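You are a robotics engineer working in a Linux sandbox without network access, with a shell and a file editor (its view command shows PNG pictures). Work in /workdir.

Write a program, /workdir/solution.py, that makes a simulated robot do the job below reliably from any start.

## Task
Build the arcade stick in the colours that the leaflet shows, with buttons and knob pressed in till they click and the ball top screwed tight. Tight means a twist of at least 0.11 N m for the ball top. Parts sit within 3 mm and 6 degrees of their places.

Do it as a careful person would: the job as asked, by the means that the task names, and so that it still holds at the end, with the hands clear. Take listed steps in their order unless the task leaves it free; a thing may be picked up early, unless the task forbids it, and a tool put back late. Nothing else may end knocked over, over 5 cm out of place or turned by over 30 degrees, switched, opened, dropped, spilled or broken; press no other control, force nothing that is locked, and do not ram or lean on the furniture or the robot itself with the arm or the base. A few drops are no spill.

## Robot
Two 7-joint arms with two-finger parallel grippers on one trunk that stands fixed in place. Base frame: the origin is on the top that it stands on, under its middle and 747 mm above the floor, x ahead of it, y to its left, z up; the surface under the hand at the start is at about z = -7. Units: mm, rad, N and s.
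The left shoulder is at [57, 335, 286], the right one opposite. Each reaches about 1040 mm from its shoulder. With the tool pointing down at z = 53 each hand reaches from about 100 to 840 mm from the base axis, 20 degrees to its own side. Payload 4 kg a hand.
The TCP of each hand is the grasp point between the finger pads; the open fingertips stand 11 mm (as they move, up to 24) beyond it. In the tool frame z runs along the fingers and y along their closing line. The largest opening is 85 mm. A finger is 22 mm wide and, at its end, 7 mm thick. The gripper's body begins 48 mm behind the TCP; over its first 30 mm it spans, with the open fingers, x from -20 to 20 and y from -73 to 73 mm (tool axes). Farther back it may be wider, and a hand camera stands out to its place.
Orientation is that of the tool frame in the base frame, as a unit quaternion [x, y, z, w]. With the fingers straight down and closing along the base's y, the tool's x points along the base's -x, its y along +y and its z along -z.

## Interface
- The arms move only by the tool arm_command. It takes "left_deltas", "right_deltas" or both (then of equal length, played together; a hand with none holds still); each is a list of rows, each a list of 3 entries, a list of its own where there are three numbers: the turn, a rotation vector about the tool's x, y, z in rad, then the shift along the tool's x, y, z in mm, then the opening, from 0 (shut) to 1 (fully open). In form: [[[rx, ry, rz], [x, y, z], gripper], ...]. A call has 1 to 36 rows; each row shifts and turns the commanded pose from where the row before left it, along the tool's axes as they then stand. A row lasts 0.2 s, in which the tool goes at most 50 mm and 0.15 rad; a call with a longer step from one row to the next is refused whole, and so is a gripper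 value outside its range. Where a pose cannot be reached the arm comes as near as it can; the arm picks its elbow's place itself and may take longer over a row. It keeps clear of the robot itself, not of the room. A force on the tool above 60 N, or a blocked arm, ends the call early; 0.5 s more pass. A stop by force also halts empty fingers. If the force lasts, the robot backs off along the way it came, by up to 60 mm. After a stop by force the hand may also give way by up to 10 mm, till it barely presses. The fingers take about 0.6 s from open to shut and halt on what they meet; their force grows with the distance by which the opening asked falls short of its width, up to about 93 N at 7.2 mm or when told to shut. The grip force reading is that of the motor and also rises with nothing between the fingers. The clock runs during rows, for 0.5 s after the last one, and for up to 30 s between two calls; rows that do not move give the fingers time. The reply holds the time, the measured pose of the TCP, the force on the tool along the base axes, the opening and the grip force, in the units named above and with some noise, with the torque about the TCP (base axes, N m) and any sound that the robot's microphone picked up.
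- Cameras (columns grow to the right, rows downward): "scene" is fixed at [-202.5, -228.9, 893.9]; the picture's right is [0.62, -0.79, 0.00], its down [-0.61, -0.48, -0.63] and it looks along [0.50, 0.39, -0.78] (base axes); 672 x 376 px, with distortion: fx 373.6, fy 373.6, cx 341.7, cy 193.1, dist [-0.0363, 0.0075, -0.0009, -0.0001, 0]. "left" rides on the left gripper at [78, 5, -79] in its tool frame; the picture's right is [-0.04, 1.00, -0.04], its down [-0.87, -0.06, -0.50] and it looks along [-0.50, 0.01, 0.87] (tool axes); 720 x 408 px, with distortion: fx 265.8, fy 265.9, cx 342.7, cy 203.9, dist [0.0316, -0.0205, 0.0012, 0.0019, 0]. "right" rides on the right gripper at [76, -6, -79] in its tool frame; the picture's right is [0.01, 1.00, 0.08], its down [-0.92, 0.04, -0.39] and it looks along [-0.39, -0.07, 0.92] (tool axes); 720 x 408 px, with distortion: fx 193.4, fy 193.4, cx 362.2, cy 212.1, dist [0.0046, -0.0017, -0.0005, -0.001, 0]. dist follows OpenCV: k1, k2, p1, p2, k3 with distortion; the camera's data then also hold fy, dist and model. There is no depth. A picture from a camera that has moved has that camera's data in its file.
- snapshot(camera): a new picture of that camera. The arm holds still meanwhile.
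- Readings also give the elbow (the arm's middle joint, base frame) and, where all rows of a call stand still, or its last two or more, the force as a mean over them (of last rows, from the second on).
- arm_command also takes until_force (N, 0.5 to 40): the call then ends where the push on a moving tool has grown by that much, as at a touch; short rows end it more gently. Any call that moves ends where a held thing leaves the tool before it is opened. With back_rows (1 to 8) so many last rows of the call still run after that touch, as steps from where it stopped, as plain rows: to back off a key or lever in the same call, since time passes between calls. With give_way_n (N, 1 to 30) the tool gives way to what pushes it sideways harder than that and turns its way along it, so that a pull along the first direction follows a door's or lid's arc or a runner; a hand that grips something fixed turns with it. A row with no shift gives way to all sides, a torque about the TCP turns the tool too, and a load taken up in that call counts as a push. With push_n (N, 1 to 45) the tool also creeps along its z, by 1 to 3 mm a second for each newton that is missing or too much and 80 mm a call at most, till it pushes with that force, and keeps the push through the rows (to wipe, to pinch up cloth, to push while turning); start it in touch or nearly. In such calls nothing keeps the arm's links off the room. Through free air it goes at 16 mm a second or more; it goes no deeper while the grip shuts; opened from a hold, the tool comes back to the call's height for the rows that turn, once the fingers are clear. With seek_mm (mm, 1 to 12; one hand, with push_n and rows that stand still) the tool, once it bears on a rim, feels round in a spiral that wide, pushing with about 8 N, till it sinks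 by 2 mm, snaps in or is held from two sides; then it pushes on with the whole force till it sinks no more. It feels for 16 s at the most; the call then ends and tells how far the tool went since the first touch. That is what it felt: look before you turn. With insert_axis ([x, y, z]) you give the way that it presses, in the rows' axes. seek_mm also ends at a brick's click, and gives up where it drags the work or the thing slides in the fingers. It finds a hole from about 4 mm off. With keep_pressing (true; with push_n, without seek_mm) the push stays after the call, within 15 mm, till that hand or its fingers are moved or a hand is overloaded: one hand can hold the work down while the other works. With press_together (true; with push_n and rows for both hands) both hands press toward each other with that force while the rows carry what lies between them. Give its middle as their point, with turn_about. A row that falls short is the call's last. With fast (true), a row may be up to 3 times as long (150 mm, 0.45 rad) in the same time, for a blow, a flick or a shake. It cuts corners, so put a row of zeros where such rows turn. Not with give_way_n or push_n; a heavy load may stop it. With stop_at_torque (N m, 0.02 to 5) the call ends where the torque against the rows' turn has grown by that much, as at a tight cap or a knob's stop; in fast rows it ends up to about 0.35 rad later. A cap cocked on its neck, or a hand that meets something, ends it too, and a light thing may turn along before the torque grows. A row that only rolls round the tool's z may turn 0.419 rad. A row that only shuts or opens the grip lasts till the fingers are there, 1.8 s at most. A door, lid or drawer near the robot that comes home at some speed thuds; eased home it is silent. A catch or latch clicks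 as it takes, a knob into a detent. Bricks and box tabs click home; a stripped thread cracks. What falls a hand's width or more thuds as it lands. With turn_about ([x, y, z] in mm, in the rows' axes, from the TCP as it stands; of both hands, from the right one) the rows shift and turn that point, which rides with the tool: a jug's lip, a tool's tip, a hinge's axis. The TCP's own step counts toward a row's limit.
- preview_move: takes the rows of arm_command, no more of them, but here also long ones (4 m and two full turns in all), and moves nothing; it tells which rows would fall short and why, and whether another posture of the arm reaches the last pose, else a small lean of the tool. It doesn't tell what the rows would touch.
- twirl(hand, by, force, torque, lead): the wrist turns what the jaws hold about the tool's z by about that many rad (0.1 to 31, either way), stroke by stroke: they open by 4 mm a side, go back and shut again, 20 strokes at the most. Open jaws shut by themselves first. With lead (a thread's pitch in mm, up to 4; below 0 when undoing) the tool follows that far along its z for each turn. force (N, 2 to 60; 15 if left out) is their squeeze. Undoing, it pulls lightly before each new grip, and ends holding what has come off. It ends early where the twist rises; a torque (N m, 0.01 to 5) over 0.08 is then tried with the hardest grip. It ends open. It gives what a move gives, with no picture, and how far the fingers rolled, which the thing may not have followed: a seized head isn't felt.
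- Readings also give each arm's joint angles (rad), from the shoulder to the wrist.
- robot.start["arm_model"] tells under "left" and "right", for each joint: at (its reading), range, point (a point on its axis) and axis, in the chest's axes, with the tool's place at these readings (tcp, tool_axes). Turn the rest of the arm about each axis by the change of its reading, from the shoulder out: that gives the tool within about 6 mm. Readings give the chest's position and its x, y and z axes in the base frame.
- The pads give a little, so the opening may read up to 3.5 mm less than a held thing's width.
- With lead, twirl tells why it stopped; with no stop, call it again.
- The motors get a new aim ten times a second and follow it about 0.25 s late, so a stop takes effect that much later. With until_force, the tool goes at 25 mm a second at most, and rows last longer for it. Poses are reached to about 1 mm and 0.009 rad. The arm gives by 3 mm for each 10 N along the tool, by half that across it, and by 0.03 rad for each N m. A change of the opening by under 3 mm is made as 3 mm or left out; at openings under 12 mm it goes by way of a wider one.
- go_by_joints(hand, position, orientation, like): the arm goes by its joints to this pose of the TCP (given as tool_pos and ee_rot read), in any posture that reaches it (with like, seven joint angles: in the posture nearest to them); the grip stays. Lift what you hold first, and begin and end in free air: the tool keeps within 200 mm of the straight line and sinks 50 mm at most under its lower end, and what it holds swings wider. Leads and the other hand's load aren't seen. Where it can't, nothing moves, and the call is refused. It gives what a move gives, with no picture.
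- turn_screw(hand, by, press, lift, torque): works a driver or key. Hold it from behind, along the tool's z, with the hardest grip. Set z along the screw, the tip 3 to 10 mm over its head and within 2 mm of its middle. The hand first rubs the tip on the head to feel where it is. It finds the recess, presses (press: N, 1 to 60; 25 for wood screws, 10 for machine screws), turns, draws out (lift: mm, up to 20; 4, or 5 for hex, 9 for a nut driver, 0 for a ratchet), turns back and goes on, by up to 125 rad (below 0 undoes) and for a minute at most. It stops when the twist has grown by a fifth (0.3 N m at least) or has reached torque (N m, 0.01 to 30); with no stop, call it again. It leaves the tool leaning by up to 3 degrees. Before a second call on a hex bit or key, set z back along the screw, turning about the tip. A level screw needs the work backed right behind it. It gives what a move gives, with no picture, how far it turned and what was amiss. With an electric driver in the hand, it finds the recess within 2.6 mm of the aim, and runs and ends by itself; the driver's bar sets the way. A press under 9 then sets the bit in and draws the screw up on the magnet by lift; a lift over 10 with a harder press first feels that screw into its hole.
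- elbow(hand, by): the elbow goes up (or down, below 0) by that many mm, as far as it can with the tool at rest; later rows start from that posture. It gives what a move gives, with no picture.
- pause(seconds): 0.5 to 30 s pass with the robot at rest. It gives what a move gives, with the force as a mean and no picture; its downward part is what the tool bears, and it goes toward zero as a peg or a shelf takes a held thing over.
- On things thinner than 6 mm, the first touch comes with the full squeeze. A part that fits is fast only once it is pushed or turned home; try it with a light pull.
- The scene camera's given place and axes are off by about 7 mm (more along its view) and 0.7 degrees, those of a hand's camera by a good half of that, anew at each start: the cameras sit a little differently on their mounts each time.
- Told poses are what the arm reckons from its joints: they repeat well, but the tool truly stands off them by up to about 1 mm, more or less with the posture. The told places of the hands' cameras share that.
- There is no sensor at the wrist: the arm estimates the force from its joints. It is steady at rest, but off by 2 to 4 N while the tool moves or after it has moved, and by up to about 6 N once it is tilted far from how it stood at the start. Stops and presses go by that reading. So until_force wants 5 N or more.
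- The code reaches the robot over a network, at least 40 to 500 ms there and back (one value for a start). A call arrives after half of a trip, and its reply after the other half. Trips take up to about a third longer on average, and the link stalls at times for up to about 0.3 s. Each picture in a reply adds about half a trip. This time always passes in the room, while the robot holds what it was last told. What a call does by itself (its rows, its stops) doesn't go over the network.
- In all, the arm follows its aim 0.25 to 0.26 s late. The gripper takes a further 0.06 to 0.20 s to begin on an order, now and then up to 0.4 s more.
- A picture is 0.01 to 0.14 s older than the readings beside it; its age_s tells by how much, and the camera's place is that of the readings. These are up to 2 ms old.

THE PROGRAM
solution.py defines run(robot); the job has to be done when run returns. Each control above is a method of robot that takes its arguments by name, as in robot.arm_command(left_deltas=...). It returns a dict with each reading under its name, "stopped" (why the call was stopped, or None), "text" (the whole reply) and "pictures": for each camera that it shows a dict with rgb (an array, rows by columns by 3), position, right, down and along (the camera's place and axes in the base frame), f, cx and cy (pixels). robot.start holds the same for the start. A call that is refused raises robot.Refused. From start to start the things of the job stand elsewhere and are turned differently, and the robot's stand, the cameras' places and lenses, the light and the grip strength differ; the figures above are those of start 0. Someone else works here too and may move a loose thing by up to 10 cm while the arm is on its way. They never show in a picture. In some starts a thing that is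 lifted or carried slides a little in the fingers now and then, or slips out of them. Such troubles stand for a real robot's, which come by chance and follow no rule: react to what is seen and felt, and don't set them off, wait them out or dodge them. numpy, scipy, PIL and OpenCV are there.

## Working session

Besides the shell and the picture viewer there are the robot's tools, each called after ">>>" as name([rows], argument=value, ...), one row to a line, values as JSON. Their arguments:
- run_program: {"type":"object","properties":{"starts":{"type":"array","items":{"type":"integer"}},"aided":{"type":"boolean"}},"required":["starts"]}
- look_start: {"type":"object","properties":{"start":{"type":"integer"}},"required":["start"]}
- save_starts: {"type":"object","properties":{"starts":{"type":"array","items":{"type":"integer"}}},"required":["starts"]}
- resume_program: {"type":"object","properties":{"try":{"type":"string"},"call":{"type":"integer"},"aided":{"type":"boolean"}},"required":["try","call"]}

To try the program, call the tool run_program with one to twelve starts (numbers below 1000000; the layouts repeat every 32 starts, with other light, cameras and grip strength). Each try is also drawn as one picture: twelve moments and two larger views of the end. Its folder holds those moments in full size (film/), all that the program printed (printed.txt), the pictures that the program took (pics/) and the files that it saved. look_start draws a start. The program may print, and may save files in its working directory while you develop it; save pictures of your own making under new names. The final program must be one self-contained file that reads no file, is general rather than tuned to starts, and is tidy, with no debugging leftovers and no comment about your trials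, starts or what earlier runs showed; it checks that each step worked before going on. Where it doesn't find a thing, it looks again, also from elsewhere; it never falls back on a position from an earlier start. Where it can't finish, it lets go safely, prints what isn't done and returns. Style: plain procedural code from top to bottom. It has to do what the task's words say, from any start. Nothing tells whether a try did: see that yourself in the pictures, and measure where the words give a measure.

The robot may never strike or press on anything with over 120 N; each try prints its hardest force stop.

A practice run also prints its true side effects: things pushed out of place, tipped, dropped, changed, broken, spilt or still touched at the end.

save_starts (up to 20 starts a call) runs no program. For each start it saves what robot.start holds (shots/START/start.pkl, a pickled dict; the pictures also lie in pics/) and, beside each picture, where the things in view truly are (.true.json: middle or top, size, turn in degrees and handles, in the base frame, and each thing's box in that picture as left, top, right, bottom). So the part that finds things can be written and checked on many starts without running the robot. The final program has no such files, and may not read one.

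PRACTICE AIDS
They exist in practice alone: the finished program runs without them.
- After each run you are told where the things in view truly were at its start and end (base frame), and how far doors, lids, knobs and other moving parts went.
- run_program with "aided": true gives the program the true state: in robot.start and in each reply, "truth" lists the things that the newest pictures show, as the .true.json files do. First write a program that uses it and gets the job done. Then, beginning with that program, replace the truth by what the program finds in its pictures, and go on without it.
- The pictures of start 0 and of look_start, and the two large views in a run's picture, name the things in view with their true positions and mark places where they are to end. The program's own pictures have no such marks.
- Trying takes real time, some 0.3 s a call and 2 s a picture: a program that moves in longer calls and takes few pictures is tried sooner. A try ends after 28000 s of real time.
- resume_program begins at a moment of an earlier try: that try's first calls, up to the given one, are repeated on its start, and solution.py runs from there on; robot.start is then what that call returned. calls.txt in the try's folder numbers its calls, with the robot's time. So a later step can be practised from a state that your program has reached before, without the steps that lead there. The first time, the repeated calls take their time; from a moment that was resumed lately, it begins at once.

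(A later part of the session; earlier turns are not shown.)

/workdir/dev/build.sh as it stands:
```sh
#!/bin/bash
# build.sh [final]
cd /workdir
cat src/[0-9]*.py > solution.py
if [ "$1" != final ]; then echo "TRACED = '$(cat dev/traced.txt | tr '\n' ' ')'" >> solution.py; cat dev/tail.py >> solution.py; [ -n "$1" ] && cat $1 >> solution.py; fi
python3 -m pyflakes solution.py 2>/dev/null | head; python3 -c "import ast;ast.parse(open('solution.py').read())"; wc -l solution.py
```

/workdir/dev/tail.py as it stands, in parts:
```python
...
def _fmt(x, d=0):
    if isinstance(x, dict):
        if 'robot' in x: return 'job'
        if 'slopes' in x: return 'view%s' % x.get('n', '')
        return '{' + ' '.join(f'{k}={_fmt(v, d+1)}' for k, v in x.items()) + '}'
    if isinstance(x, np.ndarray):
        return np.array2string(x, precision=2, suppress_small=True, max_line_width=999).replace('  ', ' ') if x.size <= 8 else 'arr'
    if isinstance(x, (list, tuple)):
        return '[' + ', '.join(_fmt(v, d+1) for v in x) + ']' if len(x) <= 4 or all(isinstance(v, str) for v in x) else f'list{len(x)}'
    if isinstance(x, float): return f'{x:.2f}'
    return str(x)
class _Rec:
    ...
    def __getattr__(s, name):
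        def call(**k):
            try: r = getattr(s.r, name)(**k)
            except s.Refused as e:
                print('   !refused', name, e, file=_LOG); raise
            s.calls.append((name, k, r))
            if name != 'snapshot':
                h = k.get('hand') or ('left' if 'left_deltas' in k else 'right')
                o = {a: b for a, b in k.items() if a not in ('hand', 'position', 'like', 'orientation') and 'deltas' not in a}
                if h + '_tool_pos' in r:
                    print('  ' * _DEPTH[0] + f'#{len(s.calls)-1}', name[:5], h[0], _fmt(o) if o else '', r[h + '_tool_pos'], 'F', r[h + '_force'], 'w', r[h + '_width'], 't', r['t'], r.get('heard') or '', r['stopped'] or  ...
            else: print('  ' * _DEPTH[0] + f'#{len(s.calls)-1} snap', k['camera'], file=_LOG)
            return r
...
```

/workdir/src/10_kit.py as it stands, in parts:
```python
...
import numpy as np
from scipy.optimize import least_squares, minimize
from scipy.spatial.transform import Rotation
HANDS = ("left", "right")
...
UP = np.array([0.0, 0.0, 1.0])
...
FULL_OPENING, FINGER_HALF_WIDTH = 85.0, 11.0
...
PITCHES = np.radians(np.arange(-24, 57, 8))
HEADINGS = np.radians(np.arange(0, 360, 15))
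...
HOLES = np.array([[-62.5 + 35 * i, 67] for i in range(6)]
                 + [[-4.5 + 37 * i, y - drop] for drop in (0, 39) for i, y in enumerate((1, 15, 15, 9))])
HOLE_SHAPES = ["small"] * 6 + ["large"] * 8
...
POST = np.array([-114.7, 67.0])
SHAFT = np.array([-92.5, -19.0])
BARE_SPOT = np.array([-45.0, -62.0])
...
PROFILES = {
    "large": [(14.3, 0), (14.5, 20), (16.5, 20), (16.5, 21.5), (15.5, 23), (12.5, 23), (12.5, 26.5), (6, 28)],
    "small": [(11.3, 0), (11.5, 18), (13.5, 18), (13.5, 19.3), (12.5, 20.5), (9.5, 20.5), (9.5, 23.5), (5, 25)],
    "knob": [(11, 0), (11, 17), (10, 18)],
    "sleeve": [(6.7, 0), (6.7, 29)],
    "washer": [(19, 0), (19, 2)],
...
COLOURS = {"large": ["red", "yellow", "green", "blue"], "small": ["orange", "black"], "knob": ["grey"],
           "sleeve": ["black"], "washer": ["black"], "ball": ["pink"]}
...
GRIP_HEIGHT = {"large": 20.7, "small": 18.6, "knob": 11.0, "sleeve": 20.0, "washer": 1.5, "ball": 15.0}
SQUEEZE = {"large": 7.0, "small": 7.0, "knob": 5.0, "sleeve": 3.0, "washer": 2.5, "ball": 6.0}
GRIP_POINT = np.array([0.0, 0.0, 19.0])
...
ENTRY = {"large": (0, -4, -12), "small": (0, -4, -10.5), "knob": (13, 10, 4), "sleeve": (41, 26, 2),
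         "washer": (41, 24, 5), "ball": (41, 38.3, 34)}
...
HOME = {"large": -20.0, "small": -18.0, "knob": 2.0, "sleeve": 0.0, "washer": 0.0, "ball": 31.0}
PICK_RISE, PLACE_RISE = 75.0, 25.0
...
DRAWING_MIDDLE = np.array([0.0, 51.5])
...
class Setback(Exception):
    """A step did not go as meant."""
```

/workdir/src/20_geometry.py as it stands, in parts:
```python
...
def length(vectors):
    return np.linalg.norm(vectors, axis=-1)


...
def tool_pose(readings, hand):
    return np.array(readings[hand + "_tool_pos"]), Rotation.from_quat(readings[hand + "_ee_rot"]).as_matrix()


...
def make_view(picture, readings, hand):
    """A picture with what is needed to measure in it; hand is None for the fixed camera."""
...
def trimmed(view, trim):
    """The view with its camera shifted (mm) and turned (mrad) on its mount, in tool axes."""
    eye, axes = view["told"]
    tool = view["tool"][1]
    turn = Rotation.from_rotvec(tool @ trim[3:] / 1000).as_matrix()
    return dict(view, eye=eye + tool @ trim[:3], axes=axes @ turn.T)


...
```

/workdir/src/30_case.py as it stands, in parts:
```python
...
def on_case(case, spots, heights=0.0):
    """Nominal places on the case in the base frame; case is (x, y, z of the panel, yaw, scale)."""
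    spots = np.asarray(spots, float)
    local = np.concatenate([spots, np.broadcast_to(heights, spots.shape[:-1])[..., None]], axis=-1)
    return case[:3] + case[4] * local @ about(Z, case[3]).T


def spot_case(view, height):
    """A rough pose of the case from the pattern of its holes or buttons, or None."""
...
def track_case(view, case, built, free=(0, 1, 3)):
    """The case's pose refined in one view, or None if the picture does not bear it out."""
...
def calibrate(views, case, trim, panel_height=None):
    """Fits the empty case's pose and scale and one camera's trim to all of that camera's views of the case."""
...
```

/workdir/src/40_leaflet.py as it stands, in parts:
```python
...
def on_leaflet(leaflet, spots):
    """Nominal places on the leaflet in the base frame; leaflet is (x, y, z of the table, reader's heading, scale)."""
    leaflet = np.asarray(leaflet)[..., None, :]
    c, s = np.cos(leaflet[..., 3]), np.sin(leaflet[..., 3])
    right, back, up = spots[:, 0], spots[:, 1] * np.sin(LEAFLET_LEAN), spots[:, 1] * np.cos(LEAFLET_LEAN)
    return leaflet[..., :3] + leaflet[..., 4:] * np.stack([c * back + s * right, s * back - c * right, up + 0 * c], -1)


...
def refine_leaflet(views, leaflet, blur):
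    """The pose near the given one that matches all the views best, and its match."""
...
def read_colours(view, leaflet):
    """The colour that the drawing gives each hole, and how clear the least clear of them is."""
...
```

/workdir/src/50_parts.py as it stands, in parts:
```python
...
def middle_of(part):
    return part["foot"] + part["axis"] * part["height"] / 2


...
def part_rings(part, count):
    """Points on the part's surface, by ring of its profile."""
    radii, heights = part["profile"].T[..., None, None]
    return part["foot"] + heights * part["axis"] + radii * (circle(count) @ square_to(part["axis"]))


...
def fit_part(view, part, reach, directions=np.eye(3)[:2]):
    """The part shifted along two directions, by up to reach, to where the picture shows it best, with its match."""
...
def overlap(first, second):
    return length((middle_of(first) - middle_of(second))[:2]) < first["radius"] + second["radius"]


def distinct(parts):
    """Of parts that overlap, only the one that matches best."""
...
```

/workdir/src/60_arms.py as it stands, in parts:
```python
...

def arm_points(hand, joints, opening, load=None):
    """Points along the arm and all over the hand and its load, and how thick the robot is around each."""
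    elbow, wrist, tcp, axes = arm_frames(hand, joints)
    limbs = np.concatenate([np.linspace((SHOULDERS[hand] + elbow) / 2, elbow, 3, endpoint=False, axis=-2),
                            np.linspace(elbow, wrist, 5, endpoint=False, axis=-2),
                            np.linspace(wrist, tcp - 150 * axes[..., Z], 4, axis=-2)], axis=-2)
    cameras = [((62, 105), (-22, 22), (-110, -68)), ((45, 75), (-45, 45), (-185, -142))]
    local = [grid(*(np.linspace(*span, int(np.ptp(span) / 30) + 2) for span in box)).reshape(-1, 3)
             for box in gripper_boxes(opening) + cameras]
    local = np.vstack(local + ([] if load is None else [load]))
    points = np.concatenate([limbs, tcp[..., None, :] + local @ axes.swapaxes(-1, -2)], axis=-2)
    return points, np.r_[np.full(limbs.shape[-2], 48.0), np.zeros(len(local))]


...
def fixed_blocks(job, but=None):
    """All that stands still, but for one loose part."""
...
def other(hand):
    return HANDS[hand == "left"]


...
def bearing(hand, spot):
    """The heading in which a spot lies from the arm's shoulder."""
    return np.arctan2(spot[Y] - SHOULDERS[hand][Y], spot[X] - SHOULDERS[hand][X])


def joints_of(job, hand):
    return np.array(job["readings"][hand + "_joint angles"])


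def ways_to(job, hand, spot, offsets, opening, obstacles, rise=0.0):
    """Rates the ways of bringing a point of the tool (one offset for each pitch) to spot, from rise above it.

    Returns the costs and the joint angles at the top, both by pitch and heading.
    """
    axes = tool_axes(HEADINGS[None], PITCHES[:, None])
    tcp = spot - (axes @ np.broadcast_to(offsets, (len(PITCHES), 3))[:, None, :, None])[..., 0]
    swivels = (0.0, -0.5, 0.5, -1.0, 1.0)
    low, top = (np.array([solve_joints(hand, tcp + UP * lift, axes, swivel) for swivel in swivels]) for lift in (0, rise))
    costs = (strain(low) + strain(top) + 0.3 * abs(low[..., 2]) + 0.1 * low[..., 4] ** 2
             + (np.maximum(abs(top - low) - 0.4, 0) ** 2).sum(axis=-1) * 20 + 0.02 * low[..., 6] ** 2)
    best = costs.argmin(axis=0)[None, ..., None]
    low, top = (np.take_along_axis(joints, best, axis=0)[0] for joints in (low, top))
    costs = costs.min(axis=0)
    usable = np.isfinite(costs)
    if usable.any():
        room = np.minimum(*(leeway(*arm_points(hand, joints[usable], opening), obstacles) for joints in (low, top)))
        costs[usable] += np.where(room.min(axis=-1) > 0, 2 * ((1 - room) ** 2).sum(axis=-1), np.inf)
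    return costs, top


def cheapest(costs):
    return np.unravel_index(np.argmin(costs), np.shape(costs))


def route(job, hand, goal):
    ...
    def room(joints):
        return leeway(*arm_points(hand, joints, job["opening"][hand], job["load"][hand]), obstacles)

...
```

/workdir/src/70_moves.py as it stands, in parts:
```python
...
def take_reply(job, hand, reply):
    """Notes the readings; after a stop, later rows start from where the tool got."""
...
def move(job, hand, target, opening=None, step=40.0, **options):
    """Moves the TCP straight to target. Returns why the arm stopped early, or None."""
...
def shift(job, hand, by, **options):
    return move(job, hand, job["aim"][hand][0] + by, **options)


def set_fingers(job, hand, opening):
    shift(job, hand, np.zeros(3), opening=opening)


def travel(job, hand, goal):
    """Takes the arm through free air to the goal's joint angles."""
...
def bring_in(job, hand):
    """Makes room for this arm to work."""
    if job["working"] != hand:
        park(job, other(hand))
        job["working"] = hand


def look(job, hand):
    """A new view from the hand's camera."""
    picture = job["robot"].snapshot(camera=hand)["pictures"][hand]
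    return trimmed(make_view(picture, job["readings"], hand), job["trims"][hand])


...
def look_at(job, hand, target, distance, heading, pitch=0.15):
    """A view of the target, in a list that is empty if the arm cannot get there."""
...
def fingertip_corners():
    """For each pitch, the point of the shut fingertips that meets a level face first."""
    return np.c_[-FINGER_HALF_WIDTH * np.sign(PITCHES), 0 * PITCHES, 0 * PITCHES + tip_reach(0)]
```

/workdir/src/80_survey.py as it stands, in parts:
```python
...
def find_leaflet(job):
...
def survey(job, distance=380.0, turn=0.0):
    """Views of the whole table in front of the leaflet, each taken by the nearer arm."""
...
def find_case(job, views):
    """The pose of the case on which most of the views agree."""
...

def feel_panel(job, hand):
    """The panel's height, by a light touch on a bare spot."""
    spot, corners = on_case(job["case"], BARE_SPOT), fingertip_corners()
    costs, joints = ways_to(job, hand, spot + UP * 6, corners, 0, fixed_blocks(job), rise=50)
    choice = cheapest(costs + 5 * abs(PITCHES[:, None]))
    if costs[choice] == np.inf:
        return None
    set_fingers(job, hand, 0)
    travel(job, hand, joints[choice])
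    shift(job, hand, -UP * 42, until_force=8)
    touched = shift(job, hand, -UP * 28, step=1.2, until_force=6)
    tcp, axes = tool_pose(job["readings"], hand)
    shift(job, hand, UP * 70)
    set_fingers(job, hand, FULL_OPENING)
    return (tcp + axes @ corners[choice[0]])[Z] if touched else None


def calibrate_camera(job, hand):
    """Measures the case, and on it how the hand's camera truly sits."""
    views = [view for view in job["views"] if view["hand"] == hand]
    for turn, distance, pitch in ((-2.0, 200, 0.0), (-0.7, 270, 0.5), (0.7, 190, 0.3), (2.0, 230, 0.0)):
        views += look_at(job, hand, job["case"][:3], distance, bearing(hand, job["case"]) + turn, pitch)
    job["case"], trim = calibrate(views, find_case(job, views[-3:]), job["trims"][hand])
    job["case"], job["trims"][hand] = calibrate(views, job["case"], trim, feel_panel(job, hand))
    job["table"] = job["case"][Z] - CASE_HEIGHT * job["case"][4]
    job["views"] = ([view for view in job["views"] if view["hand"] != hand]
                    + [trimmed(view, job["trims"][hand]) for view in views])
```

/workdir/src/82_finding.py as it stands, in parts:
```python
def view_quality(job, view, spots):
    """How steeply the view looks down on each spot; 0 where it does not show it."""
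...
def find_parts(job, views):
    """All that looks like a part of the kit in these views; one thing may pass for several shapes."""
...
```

```bash
cd /workdir && sed -i 's/^PICK_RISE, PLACE_RISE = .*/PICK_RISE, HOVER = 100.0, 52.0/' src/10_kit.py && sed -i 's/from scipy.optimize import least_squares, minimize/from scipy.optimize import least_squares, linear_sum_assignment, minimize/' src/10_kit.py && cat >> src/80_survey.py <<'EOF'
def read_steps(job):
    """The leaflet's steps, with the colours of its drawing."""
    drawing = on_leaflet(job["leaflet"], DRAWING_MIDDLE[None])[0]
    readings = []
    for hand, turn in [(hand, turn) for turn in (0, 0.5) for hand in (job["working"], other(job["working"]))]:
        for view in look_at(job, hand, drawing + UP * 25, 240, job["leaflet"][3] + turn, 0.8):
            leaflet, match = refine_leaflet([view], refine_leaflet([view], job["leaflet"], 4)[0], 2)
            if match > 0.7:
                readings.append(read_colours(view, leaflet))
        if readings and readings[-1][1] > 0.4:
            break
    if not readings:
        raise Setback("the leaflet could not be read")
    colours = max(readings, key=lambda reading: reading[1])[0]
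    buttons = list(zip(range(len(HOLES)), colours, HOLE_SHAPES, HOLES))
    knob, *stick = [(shape, COLOURS[shape][0], shape, POST if shape == "knob" else SHAFT)
                    for shape in ("knob", "sleeve", "washer", "ball")]
    return [dict(zip(("place", "colour", "shape", "spot"), step)) for step in buttons[:6] + [knob] + buttons[6:] + stick]


def follow_case(job, view):
    """Updates the pose of the case, which may have been moved, from one view. Returns whether the view shows it."""
    case = track_case(view, job["case"], job["built"])
    if case is None:
        rough = spot_case(view, job["case"][Z])
        if rough is not None:
            case = track_case(view, np.r_[rough[:4], job["case"][4]], job["built"])
    if case is not None:
        job["case"] = case
    return case is not None


def check_case(job, hand):
    """A view of the whole case, wherever it now stands."""
    for distance, turn in ((280, 0), (330, 1), (400, -1)):
        for view in look_at(job, hand, job["case"][:3], distance, bearing(hand, job["case"]) + turn):
            if follow_case(job, view):
                return view
    raise Setback("the case is out of sight")


EOF
cat >> src/82_finding.py <<'EOF'
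def take_stock(job, views):
    """Replaces what is known of the loose parts wherever the views show the table well."""
    def well_shown(part):
        return any(view_quality(job, view, middle_of(part)[None])[0] > 0.8 for view in views)

    kept = [part for part in job["parts"] if not well_shown(part)]
    job["parts"] = kept + [part for part in find_parts(job, views) if not any(overlap(part, old) for old in kept)]


def look_around(job, hand, spot):
    """Takes stock anew around a spot, from two sides."""
    views = []
    for turn in (-0.9, 0.9):
        views += look_at(job, hand, np.r_[spot[:2], job["table"]], 340, bearing(hand, spot) + turn, 0.35)
    for view in views:
        follow_case(job, view)
    take_stock(job, views)


def forget(job, part):
    job["parts"] = [each for each in job["parts"] if not overlap(each, part)]


def parts_for(job, step):
    """The parts of the step's kind, once the things seen are shared out among all the steps still to do."""
    def kind(item):
        return item["colour"], item["shape"]

    steps = [each for each in job["steps"] if each["place"] not in job["built"]]
    guises = [{kind(part): part for part in job["parts"] if overlap(part, thing)} for thing in distinct(job["parts"])]
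    matches = np.array([[guise[kind(each)]["match"] if kind(each) in guise else 0 for guise in guises] for each in steps])
    rows, columns = linear_sum_assignment(np.maximum(matches - 0.45, 0), maximize=True)
    return [guises[j][kind(step)] for i, j in zip(rows, columns) if kind(steps[i]) == kind(step) and matches[i, j] > 0.45]


EOF
cat > src/84_planning.py <<'EOF'
# ---------------------------------------------------------------- handling the parts

def grip_spot(part):
    return part["foot"] + part["axis"] * part["scale"] * GRIP_HEIGHT[part["shape"]]


def blocks_around_seat(job, step, but=None):
    """The obstacles other than the step's own post or shaft."""
    seat = on_case(job["case"], step["spot"])
    return [each for each in fixed_blocks(job, but) if length((each["middle"] - seat)[:2]) > 1]


def ways_to_pick(job, hand, part):
    blocks = fixed_blocks(job, but=part)
    return ways_to(job, hand, grip_spot(part), GRIP_POINT, 2 * part["radius"] + 12, blocks, rise=PICK_RISE)


def ways_to_place(job, hand, part, step):
    """Like ways_to; the camera should be over the panel rather than beside it."""
    case, led = job["case"], ENTRY[part["shape"]][1]
    spot = on_case(case, step["spot"], led - 2 + GRIP_HEIGHT[part["shape"]])
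    costs, joints = ways_to(job, hand, spot, GRIP_POINT, 2 * part["radius"] + 8, blocks_around_seat(job, step, part),
                            rise=HOVER - led + 2)
    inward = on_case(case, HOLES.mean(axis=0)) - spot
    return costs + (length(inward) - inward[X] * np.cos(HEADINGS) - inward[Y] * np.sin(HEADINGS)) / 120, joints


def plan_transfer(job, step, parts):
    """The best hand, part and pitch for the step, and the joint angles over that part."""
    plans = []
    for hand in HANDS:
        place_costs = ways_to_place(job, hand, parts[0], step)[0].min(axis=1)
        for part in parts:
            costs, joints = ways_to_pick(job, hand, part)
            costs += (place_costs + 3 * abs(PITCHES) + 4 * np.maximum(-PITCHES, 0))[:, None] + 0.4 * (hand != job["working"])
            plans.append((costs.min(), hand, part, cheapest(costs)[0], joints[cheapest(costs)]))
    cost, *plan = min(plans, key=lambda plan: plan[0])
    if cost == np.inf:
        raise Setback("no arm can bring the part to its place")
    return plan


def in_hand(job, hand):
    """The held part where it now is."""
    tcp, axes = tool_pose(job["readings"], hand)
    held = job["held"][hand]
    return dict(held, foot=tcp + axes @ held["foot"], axis=axes @ held["axis"])


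def holds(job, hand):
    return job["readings"][hand + "_width"] > job["opening"][hand] + 0.8


def pick(job, hand, part, joints):
    """Takes a close look at the part, grips it and lifts it."""
    bring_in(job, hand)
    travel(job, hand, joints)
    forget(job, part)
    part = fit_part(look(job, hand), part, 7)
    if part["match"] < 0.45:
        raise Setback("the part is not where it was")
    target = grip_spot(part) - job["aim"][hand][1] @ GRIP_POINT
    if (move(job, hand, target + UP * 30, opening=2 * part["radius"] + 12)
            or shift(job, hand, target - tool_pose(job["readings"], hand)[0], until_force=8)):
        raise Setback("the fingers met something beside the part")
    set_fingers(job, hand, 2 * part["radius"] - SQUEEZE[part["shape"]])
    if not holds(job, hand) or job["readings"][hand + "_width"] > 2 * part["radius"] + 2:
        raise Setback("the fingers did not close on the part")
    tcp, axes = tool_pose(job["readings"], hand)
    job["held"][hand] = dict(part, foot=(part["foot"] - tcp) @ axes * [1, 0, 1], axis=part["axis"] @ axes)
    if shift(job, hand, UP * PICK_RISE, step=25) or not holds(job, hand):
        raise Setback("the part did not come up")


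def hover_over_seat(job, hand, step, pitch):
    """Carries the part over its seat and makes sure by a look where the case now stands."""
    for _ in range(4):
        costs, joints = ways_to_place(job, hand, in_hand(job, hand), step)
        if costs[pitch].min() == np.inf:
            break
        travel(job, hand, joints[pitch, costs[pitch].argmin()])
        seat, view = on_case(job["case"], step["spot"]), look(job, hand)
        if not follow_case(job, view):
            check_case(job, hand)
        elif length(on_case(job["case"], step["spot"]) - seat) < 8:
            return view
    raise Setback("the part could not be brought over its seat")


def insert(job, hand, step):
    """Lowers the held part into its seat, feeling for it if it meets the rim. Returns whether it went in."""
    meet, led, free = (on_case(job["case"], step["spot"], height) for height in ENTRY[step["shape"]])

    def foot():
        return in_hand(job, hand)["foot"]

    if shift(job, hand, meet + UP * 5 - foot(), until_force=8):
        return False
    shift(job, hand, free - foot(), step=2, until_force=5)
    for _ in range(2):
        if foot()[Z] > led[Z] and holds(job, hand):
            down = -UP @ job["aim"][hand][1]
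            shift(job, hand, np.zeros(3), push_n=8, seek_mm=4, insert_axis=down.tolist())
            if foot()[Z] > free[Z] + 6:
                shift(job, hand, UP * (free - foot()), step=2, until_force=5)
    return foot()[Z] < led[Z] and holds(job, hand)


def let_go(job, hand, rise):
    set_fingers(job, hand, 2 * job["held"][hand]["radius"] + 7)
    job["held"][hand] = None
    shift(job, hand, UP * rise, step=20)


def fetch(job, step):
    """Brings a part of the step's kind into its seat."""
    hand, part, pitch, joints = plan_transfer(job, step, parts_for(job, step))
    pick(job, hand, part, joints)
    for _ in range(3):
        hover_over_seat(job, hand, step, pitch)
        job["heard"] = ""
        if insert(job, hand, step):
            return let_go(job, hand, 55)
        shift(job, hand, UP * HOVER)
        if not holds(job, hand):
            break
    raise Setback("the part did not go into its seat")


def press_home(job, step):
    """Presses on the part with the shut fingertips until it clicks."""
    top = on_case(job["case"], step["spot"], HOME[step["shape"]] + PROFILES[step["shape"]][-1][1])
    corners, ways = fingertip_corners(), []
    for hand in HANDS:
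        costs, joints = ways_to(job, hand, top + UP * 3, corners, 0, blocks_around_seat(job, step), rise=45)
        costs += 3 * abs(PITCHES[:, None]) + (hand != job["working"])
        ways.append((costs.min(), hand, joints[cheapest(costs)], corners[cheapest(costs)[0]]))
    cost, hand, joints, corner = min(ways, key=lambda way: way[0])
    if cost == np.inf:
        raise Setback("no arm can press on the part")
    bring_in(job, hand)
    travel(job, hand, joints)
    set_fingers(job, hand, 0)
    target = top - job["aim"][hand][1] @ corner
    for force in (25, 40):
        move(job, hand, target + UP * 14)
        move(job, hand, target - UP * 24, step=2, until_force=force)
        if "snap" in job["heard"]:
            break
    move(job, hand, target + UP * 20)
    move(job, hand, target + UP * 60, opening=FULL_OPENING)
    if "snap" not in job["heard"]:
        raise Setback("the part did not click")


def screw_tight(job, step):
    """Turns the ball top down until its twist has risen well past tight."""
    spot = on_case(job["case"], step["spot"], 35.6 + GRIP_HEIGHT["ball"])
    ways = []
    for hand in HANDS:
        costs, joints = ways_to(job, hand, spot, GRIP_POINT, 50, blocks_around_seat(job, step), rise=45)
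        costs += 100 * abs(PITCHES[:, None]) + (hand != job["working"])
        ways.append((costs.min(), hand, joints[cheapest(costs)]))
    cost, hand, joints = min(ways, key=lambda way: way[0])
    bring_in(job, hand)
    travel(job, hand, joints)
    follow_case(job, look(job, hand))
    target = on_case(job["case"], step["spot"], 35.6 + GRIP_HEIGHT["ball"]) - job["aim"][hand][1] @ GRIP_POINT
    move(job, hand, target, opening=50, until_force=8)
    for _ in range(4):
        reply = job["robot"].twirl(hand=hand, by=20, force=20, torque=0.16, lead=1.0)
        take_reply(job, hand, reply)
        if reply["stopped"]:
            break
    job["aim"][hand] = tool_pose(reply, hand)
    set_fingers(job, hand, 60)
    shift(job, hand, UP * 70)


EOF
cat > src/99_run.py <<'EOF'
# ---------------------------------------------------------------- the job

def start_job(robot):
    """All that the program keeps track of."""
    start = robot.start
    views = [make_view(start["pictures"][hand or "scene"], start, hand) for hand in (*HANDS, None)]
    return {"robot": robot, "readings": start, "heard": "", "working": None,
            "aim": {hand: tool_pose(start, hand) for hand in HANDS},
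            "opening": dict.fromkeys(HANDS, FULL_OPENING), "held": dict.fromkeys(HANDS),
            "eyes": {view["hand"]: (view["eye"] - view["tool"][0]) @ view["tool"][1] for view in views[:2]},
            "trims": dict.fromkeys(HANDS, np.zeros(6)), "views": views,
            "table": -5.0, "leaflet": None, "case": None, "parts": [], "steps": [], "built": []}


def prepare(job):
    find_leaflet(job)
    job["views"] += survey(job)
    job["case"] = find_case(job, job["views"])
    for hand in (job["working"], other(job["working"])):
        calibrate_camera(job, hand)
    job["steps"] = read_steps(job)
    take_stock(job, [trimmed(view, job["trims"][view["hand"]]) for view in job["views"] if view["hand"]])


def recover(job):
    hand = job["working"]
    spot = job["aim"][hand][0]
    job["held"][hand] = None
    set_fingers(job, hand, min(job["readings"][hand + "_width"] + 12, FULL_OPENING))
    shift(job, hand, UP * 100)
    set_fingers(job, hand, FULL_OPENING)
    look_around(job, hand, spot)


def do_step(job, step):
    for attempt in range(3):
        if not parts_for(job, step):
            break
        try:
            fetch(job, step)
            job["built"].append(step["place"])
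            if step["shape"] == "ball":
                screw_tight(job, step)
            elif step["shape"] in ("small", "large", "knob"):
                press_home(job, step)
            return
        except Setback as setback:
            print(step["place"], setback)
            recover(job)
            if step["place"] in job["built"]:
                return
    print("not done", step["place"])


def run(robot):
    job = start_job(robot)
    prepare(job)
    for step in job["steps"]:
        do_step(job, step)
    check_case(job, job["working"])
EOF
python3 - <<'EOF'
p='/workdir/src/60_arms.py'; s=open(p).read()
s=s.replace('opening, load=None):','opening, held=None):').replace('the hand and its load,','the hand and the part it holds,').replace('([] if load is None else [load])','([] if held is None else list(part_rings(held, 6)))').replace('job["load"][hand]','job["held"][hand]')
s=s.replace('''+ 0.02 * low[..., 6] ** 2)''','''+ 0.02 * low[..., 6] ** 2
             + 0.05 * abs(top - joints_of(job, hand)).max(axis=-1))''')
open(p,'w').write(s)
p='/workdir/src/80_survey.py'; s=open(p).read()
s=s.replace('''    job["views"] = ([view for view in job["views"] if view["hand"] != hand]
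                    + [trimmed(view, job["trims"][hand]) for view in views])
''','')
a=s.index('def feel_panel'); b=s.index('def calibrate_camera')
s=s[:a]+'''def feel_panel(job, hand):
    """The panel's height, by a light touch on a bare spot."""
    corners = fingertip_corners()
    for _ in range(3):
        spot = on_case(job["case"], BARE_SPOT)
        costs, joints = ways_to(job, hand, spot + UP * 6, corners, 0, fixed_blocks(job), rise=60)
        choice = cheapest(costs + 5 * abs(PITCHES[:, None]))
        if costs[choice] == np.inf:
            break
        travel(job, hand, joints[choice])
        if follow_case(job, look(job, hand)) and length(on_case(job["case"], BARE_SPOT) - spot) < 8:
            shift(job, hand, -UP * 54, opening=0, until_force=8)
            touched = shift(job, hand, -UP * 24, step=1.2, until_force=6)
            tcp, axes = tool_pose(job["readings"], hand)
            height = (tcp + axes @ corners[choice[0]])[Z]
            shift(job, hand, UP * 70)
            set_fingers(job, hand, FULL_OPENING)
            if touched and abs(height - spot[Z]) < 8:
                return height
        check_case(job, hand)
    return None


'''+s[b:]
s=s.replace('''    job["case"], trim = calibrate(views, find_case(job, views[-3:]), job["trims"][hand])
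    job["case"], job["trims"][hand] = calibrate(views, job["case"], trim, feel_panel(job, hand))
''','''    case, trim = job["case"], job["trims"][hand] = calibrate(views, find_case(job, views[-3:]), job["trims"][hand])
    case, job["trims"][hand] = calibrate(views, case, trim, feel_panel(job, hand))
    job["case"] = np.r_[job["case"][:2], case[Z], job["case"][3], case[4]]
''')
open(p,'w').write(s)
EOF
echo "survey find_case feel_panel calibrate_camera calibrate read_colours park do_step pick hover_over_seat insert press_home screw_tight recover look_around check_case follow_case take_stock" > dev/traced.txt
python3 - <<'EOF'
p='/workdir/dev/tail.py'; s=open(p).read()
s=s.replace("        if 'slopes' in x:","        if 'profile' in x: return '<%s %s %s %.2f%s>' % (x['colour'], x['shape'], _fmt(x['foot']), x.get('match', 0), '' if x['axis'][2] > .99 else _fmt(x['axis']))\n        if 'slopes' in x:")
s=s.replace("r['stopped'] or '', file","(r['stopped'] or '').replace('the force on the tool changed by as much as was asked', 'TOUCH').split('; the commanded')[0], file")
open(p,'w').write(s)
EOF
dev/build.sh
```

```text
1297 solution.py
```

>>> run_program(starts=[0,3,25])

```text
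start 0: the program ran to its end; ended at 1164 s after 456 calls; force stops 0; side effects: none; picture: runs/011_start0/film.png
truly, at the start (base frame, mm): arcade stick case middle [345.0, 179.0, 38.0], turned -92.0 degrees; shaft sleeve middle [460.0, 348.0, 7.0], turned 178.0 degrees; dust washer middle [422.0, -87.0, 14.0], turned 97.0 degrees; large red button middle [326.0, 455.0, 7.0], turned -59.0 degrees; large yellow button middle [247.0, 486.0, 7.0], turned -147.0 degrees; large blue button middle [469.0, 414.0, 7.0], turned 171.0 degrees; large blue button middle [566.0, 557.0, 7.0], turned 108.0 degrees; large green button middle [486.0, 573.0, 7.0], turned 93.0 degrees; large yellow button middle [184.0, 390.0, 7.0], turned -71.0 degrees; large red button middle [141.0, 279.0, 7.0], turned -173.0 degrees; small orange button middle [252.0, -75.0, 5.0], turned -45.0 degrees; small black button middle [191.0, 211.0, 5.0], turned -130.0 degrees; small black button middle [187.0, 131.0, 5.0], turned 173.0 degrees; small black button middle [176.0, -203.0, 5.0], turned -54.0 degrees; small orange button middle [488.0, 36.0, 5.0], turned 177.0 degrees; volume knob middle [412.0, 396.0, 2.0], turned -134.0 degrees
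truly, at the end (base frame, mm): arcade stick case middle [344.0, 179.0, 38.0], turned -92.0 degrees; shaft sleeve middle [330.0, 272.0, 57.0], turned 80.0 degrees; dust washer middle [330.0, 272.0, 44.0], turned 7.0 degrees; large red button middle [347.0, 183.0, 37.0], turned -104.0 degrees; large yellow button middle [318.0, 110.0, 37.0], turned 153.0 degrees; large green button middle [320.0, 147.0, 37.0], turned 146.0 degrees; large blue button middle [350.0, 72.0, 37.0], turned -144.0 degrees; large blue button middle [308.0, 185.0, 37.0], turned 49.0 degrees; large green button middle [358.0, 108.0, 37.0], turned 143.0 degrees; large yellow button middle [359.0, 145.0, 37.0], turned 109.0 degrees; large red button middle [312.0, 75.0, 48.0], turned -30.0 degrees; small orange button middle [415.0, 238.0, 38.0], turned -93.0 degrees; small black button middle [411.0, 133.0, 38.0], turned -57.0 degrees; small black button middle [409.0, 98.0, 38.0], turned -9.0 degrees; small black button middle [412.0, 168.0, 38.0], turned 79.0 degrees; small black button middle [414.0, 203.0, 38.0], turned -71.0 degrees
13 the right arm stopped on its way: stopped (right hand): the held thing left the tool; the commanded pose is now the measured one
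13 the part did not click
sleeve the left arm stopped on its way: stopped (left hand): the held thing left the tool; the commanded pose is now the measured one
sleeve no arm can bring the part to its place
sleeve no arm can bring the part to its place
not done sleeve

start 3: the program ran to its end; ended at 1076 s after 435 calls; force stops 0; side effects: none; picture: runs/011_start3/film.png
truly, at the start (base frame, mm): arcade stick case middle [349.0, -34.0, 38.0], turned -100.0 degrees; shaft sleeve middle [299.0, -342.0, 8.0], turned 67.0 degrees; dust washer middle [384.0, -286.0, 14.0], turned -105.0 degrees; large yellow button middle [482.0, 424.0, 7.0], turned -58.0 degrees; large blue button middle [207.0, 62.0, 7.0], turned -126.0 degrees; large green button middle [278.0, 196.0, 7.0], turned 102.0 degrees; large red button middle [428.0, 220.0, 7.0], turned 111.0 degrees; large red button middle [466.0, 300.0, 7.0], turned 137.0 degrees; large green button middle [361.0, -412.0, 7.0], turned 91.0 degrees; large blue button middle [177.0, 313.0, 7.0], turned 99.0 degrees; large yellow button middle [304.0, -202.0, 7.0], turned -143.0 degrees; small orange button middle [77.0, 161.0, 6.0], turned -44.0 degrees; small black button middle [178.0, -83.0, 6.0], turned -82.0 degrees; small black button middle [496.0, 144.0, 6.0], turned 63.0 degrees; small black button middle [180.0, -201.0, 6.0], turned 110.0 degrees; small orange button middle [279.0, 252.0, 6.0], turned -35.0 degrees
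truly, at the end (base frame, mm): arcade stick case middle [330.0, -29.0, 38.0], turned -110.0 degrees; shaft sleeve middle [344.0, 61.0, 57.0], turned 49.0 degrees; dust washer middle [344.0, 62.0, 44.0], turned -143.0 degrees; large yellow button middle [333.0, -26.0, 37.0], turned -159.0 degrees; large blue button middle [334.0, -65.0, 37.0], turned 90.0 degrees; large green button middle [322.0, -99.0, 37.0], turned 122.0 degrees; large red button middle [304.0, -131.0, 37.0], turned 119.0 degrees; large red button middle [297.0, -14.0, 37.0], turned 113.0 degrees; large green button middle [298.0, -52.0, 37.0], turned -175.0 degrees; large blue button middle [177.0, 313.0, 7.0], turned 99.0 degrees; large yellow button middle [268.0, -119.0, 37.0], turned -62.0 degrees; small orange button middle [356.0, -156.0, 38.0], turned -8.0 degrees; small black button middle [390.0, -59.0, 38.0], turned -124.0 degrees; small black button middle [402.0, -27.0, 38.0], turned -83.0 degrees; small black button middle [148.0, -336.0, 6.0], turned 103.0 degrees; small black button middle [379.0, -92.0, 38.0], turned 101.0 degrees
4 the left arm found no way: it found no way there; nothing moved
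4 the left arm found no way: it found no way there; nothing moved
4 the left arm found no way: it found no way there; nothing moved
not done 4
7 the fingers did not close on the part
12 the right arm found no way: it found no way there; nothing moved
12 the right arm found no way: it found no way there; nothing moved
12 the right arm found no way: it found no way there; nothing moved
not done 12

start 25: the program ran to its end; ended at 1076 s after 437 calls; force stops 0; side effects: none; picture: runs/011_start25/film.png
truly, at the start (base frame, mm): arcade stick case middle [397.0, 302.0, 40.0], turned 178.0 degrees; shaft sleeve middle [290.0, -60.0, 17.0], turned -79.0 degrees; dust washer middle [334.0, -6.0, 16.0], turned 41.0 degrees; large red button middle [407.0, 592.0, 9.0], turned -126.0 degrees; large yellow button middle [618.0, 488.0, 9.0], turned 89.0 degrees; large green button middle [565.0, 612.0, 9.0], turned -142.0 degrees; large blue button middle [522.0, 507.0, 9.0], turned -78.0 degrees; large blue button middle [868.0, 374.0, 9.0], turned -133.0 degrees; large green button middle [749.0, 360.0, 9.0], turned -98.0 degrees; large yellow button middle [704.0, 513.0, 9.0], turned 104.0 degrees; large red button middle [651.0, 238.0, 9.0], turned 23.0 degrees; small orange button middle [308.0, 75.0, 8.0], turned 12.0 degrees; small black button middle [549.0, 126.0, 8.0], turned -56.0 degrees; small black button middle [446.0, 16.0, 8.0], turned 112.0 degrees; small black button middle [192.0, -60.0, 8.0], turned 102.0 degrees; small orange button middle [360.0, -205.0, 8.0], turned -135.0 degrees
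truly, at the end (base frame, mm): arcade stick case middle [404.0, 306.0, 40.0], turned 172.0 degrees; shaft sleeve middle [496.0, 311.0, 58.0], turned -159.0 degrees; dust washer middle [495.0, 311.0, 45.0], turned 20.0 degrees; large red button middle [408.0, 304.0, 38.0], turned 30.0 degrees; large yellow button middle [370.0, 296.0, 38.0], turned 125.0 degrees; large green button middle [335.0, 301.0, 38.0], turned 170.0 degrees; large blue button middle [300.0, 312.0, 38.0], turned -115.0 degrees; large blue button middle [414.0, 341.0, 38.0], turned 130.0 degrees; large green button middle [376.0, 333.0, 38.0], turned -108.0 degrees; large yellow button middle [340.0, 339.0, 38.0], turned 84.0 degrees; large red button middle [305.0, 350.0, 38.0], turned -10.0 degrees; small orange button middle [454.0, 232.0, 40.0], turned 172.0 degrees; small black button middle [353.0, 247.0, 40.0], turned -6.0 degrees; small black button middle [320.0, 252.0, 40.0], turned 92.0 degrees; small black button middle [387.0, 242.0, 40.0], turned 162.0 degrees; small black button middle [421.0, 237.0, 40.0], turned -46.0 degrees
```

```bash
cd /workdir && cat > dev/step.sh <<'EOF'
#!/bin/bash
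# step.sh run place
awk -v p="place=$2 " '/> do_step/{on=index($0,p)} on' /workdir/runs/$1/log.txt | sed 's/^ *//; s/stopped in row/row/; s/ (left hand)//; s/ (right hand)//; s/until_force/uf/; s/, /,/g' | grep -v "^> follow_case\|^> park\|^< hover" | cut -c1-${3:-170}
EOF
chmod +x dev/step.sh; dev/step.sh 011_start25 1; dev/step.sh 011_start25 ball | tail -n +8; tail -1 runs/011_start25/log.txt; for s in 0 3 25; do echo $s seeks $(grep -c seek_mm runs/011_start$s/log.txt) inserts $(grep -c "> insert" runs/011_start$s/log.txt) nofollow $(grep -c "follow_case False" runs/011_start$s/log.txt) f40 $(grep -c "until_force=40" runs/011_start$s/log.txt); done
```

```text
> do_step {place=1 colour=black shape=small spot=[-27.5 67. ]}
> pick left <black small [193.49 -59.6  -4.92] 0.90> [ 1.24 0.46 0.  1.89 0.  0.79 -0.46]
#90 go_by l  [193.4,-59.7,132.1] F [-0.7,-0.8,-1.0] w 85.3 t 244.1  
#91 snap left
#92 arm_c l  [192.8,-60.7,61.8] F [-1.8,0.7,-1.6] w 38.4 t 245.3  
#93 arm_c l {uf=8} [192.4,-59.8,32.4] F [0.5,-1.2,-1.3] w 38.4 t 247.1  
#94 arm_c l  [192.4,-59.8,32.8] F [0.7,-1.1,-1.2] w 26.0 t 248.8  
#95 arm_c l  [191.9,-59.2,133.5] F [-0.6,0.6,-2.2] w 26.0 t 250.4  
> hover_over_seat left {place=1 colour=black shape=small spot=[-27.5 67. ]} 3
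#96 go_by l  [330.3,74.3,115.3] F [-1.4,-0.9,-1.5] w 26.0 t 255.2  
#97 go_by l  [420.8,234.2,132.9] F [-1.1,-1.2,-0.4] w 26.0 t 259.9  
#98 snap left
< follow_case True
> insert left {place=1 colour=black shape=small spot=[-27.5 67. ]}
#99 arm_c l {uf=8} [420.8,230.3,86.1] F [-1.3,1.1,-1.9] w 26.0 t 262.6  
#100 arm_c l {uf=5} [420.6,231.1,79.1] F [-3.1,1.3,-2.7] w 26.0 t 264.3  row 6: TOUCH
#101 arm_c l {push_n=8 seek_mm=4 insert_axis=[0.00,-0.00,1.00]} [419.7,234.3,68.0] F [-4.8,4.7,5.6] w 26.0 t 282.5  
< insert True
#102 arm_c l  [419.8,234.3,68.0] F [-0.4,0.4,-1.7] w 33.6 t 284.0  
#103 arm_c l  [421.3,231.8,120.3] F [-1.8,0.3,-1.1] w 33.6 t 285.2  
> press_home {place=1 colour=black shape=small spot=[-27.5 67. ]}
#104 go_by l  [421.0,230.4,122.3] F [0.4,0.6,-0.2] w 33.6 t 289.5  
#105 arm_c l  [421.0,230.4,122.3] F [0.2,0.7,-0.1] w 0.0 t 290.7  
#106 arm_c l  [420.8,230.5,88.5] F [-0.6,1.7,-1.1] w 0.0 t 291.5  
#107 arm_c l {uf=25} [421.5,230.1,77.0] F [-0.7,1.2,1.2] w 0.0 t 294.8  row 13: TOUCH
#108 arm_c l  [419.5,231.8,88.3] F [-1.4,-0.2,-1.4] w 0.0 t 295.6  
#109 arm_c l {uf=40} [420.5,231.4,76.0] F [-2.0,0.6,1.4] w 0.0 t 299.5 snap row 16: TOUCH
#110 arm_c l  [419.9,230.5,94.1] F [-1.4,-0.6,-1.4] w 0.0 t 300.3  
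#111 arm_c l  [420.5,230.2,134.7] F [-0.2,0.6,-1.1] w 85.3 t 301.3  
#422 arm_c l  [229.6,20.4,128.9] F [-1.5,1.8,-1.0] w 33.6 t 939.8  
> hover_over_seat left {place=ball colour=pink shape=ball spot=[-92.5 -19. ]} 3
#423 go_by l  [496.1,311.0,128.4] F [-1.2,1.7,0.2] w 33.6 t 943.8  
#424 snap left
< follow_case True
> insert left {place=ball colour=pink shape=ball spot=[-92.5 -19. ]}
#425 arm_c l {uf=8} [496.2,310.9,122.2] F [-0.1,1.5,-1.1] w 33.6 t 944.9  
#426 arm_c l {uf=5} [495.9,311.1,111.2] F [-2.3,0.6,2.6] w 33.6 t 946.6  
< insert True
#427 arm_c l  [495.9,310.9,109.8] F [-1.2,0.0,0.8] w 41.2 t 947.7  
#428 arm_c l  [495.4,311.3,165.4] F [-1.5,1.6,-1.3] w 41.2 t 948.9  
> screw_tight {place=ball colour=pink shape=ball spot=[-92.5 -19. ]}
#429 go_by l  [495.8,310.9,157.1] F [-1.3,-0.4,-0.4] w 41.2 t 953.0  
#430 snap left
< follow_case True
#431 arm_c l {uf=8} [495.8,310.7,111.6] F [-1.1,0.9,0.3] w 50.0 t 955.6  
#432 twirl l {by=20 force=20 torque=0.16 lead=1.00} [495.4,311.3,110.4] F [-0.1,1.2,-2.0] w 49.6 t 1018.3  
#433 twirl l {by=20 force=20 torque=0.16 lead=1.00} [495.3,311.2,110.2] F [0.0,0.4,-2.0] w 48.7 t 1070.6  the twist at the wrist rose to the torque asked for
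#434 arm_c l  [495.3,311.2,110.2] F [0.0,0.4,-1.9] w 60.9 t 1071.6  
#435 arm_c l  [495.0,311.0,180.9] F [-0.1,-0.1,0.8] w 60.9 t 1072.8  
> check_case left
#436 go_by l  [367.5,310.7,228.0] F [-2.0,0.6,-0.1] w 60.9 t 1076.3  
#437 snap left
< follow_case True
< check_case view
real 1005.3268895149231 cpu 36.335190476
real 1005.3268895149231 cpu 36.335190476
0 seeks 6 inserts 17 nofollow 0 f40 3
3 seeks 4 inserts 16 nofollow 0 f40 1
25 seeks 10 inserts 18 nofollow 0 f40 14
```

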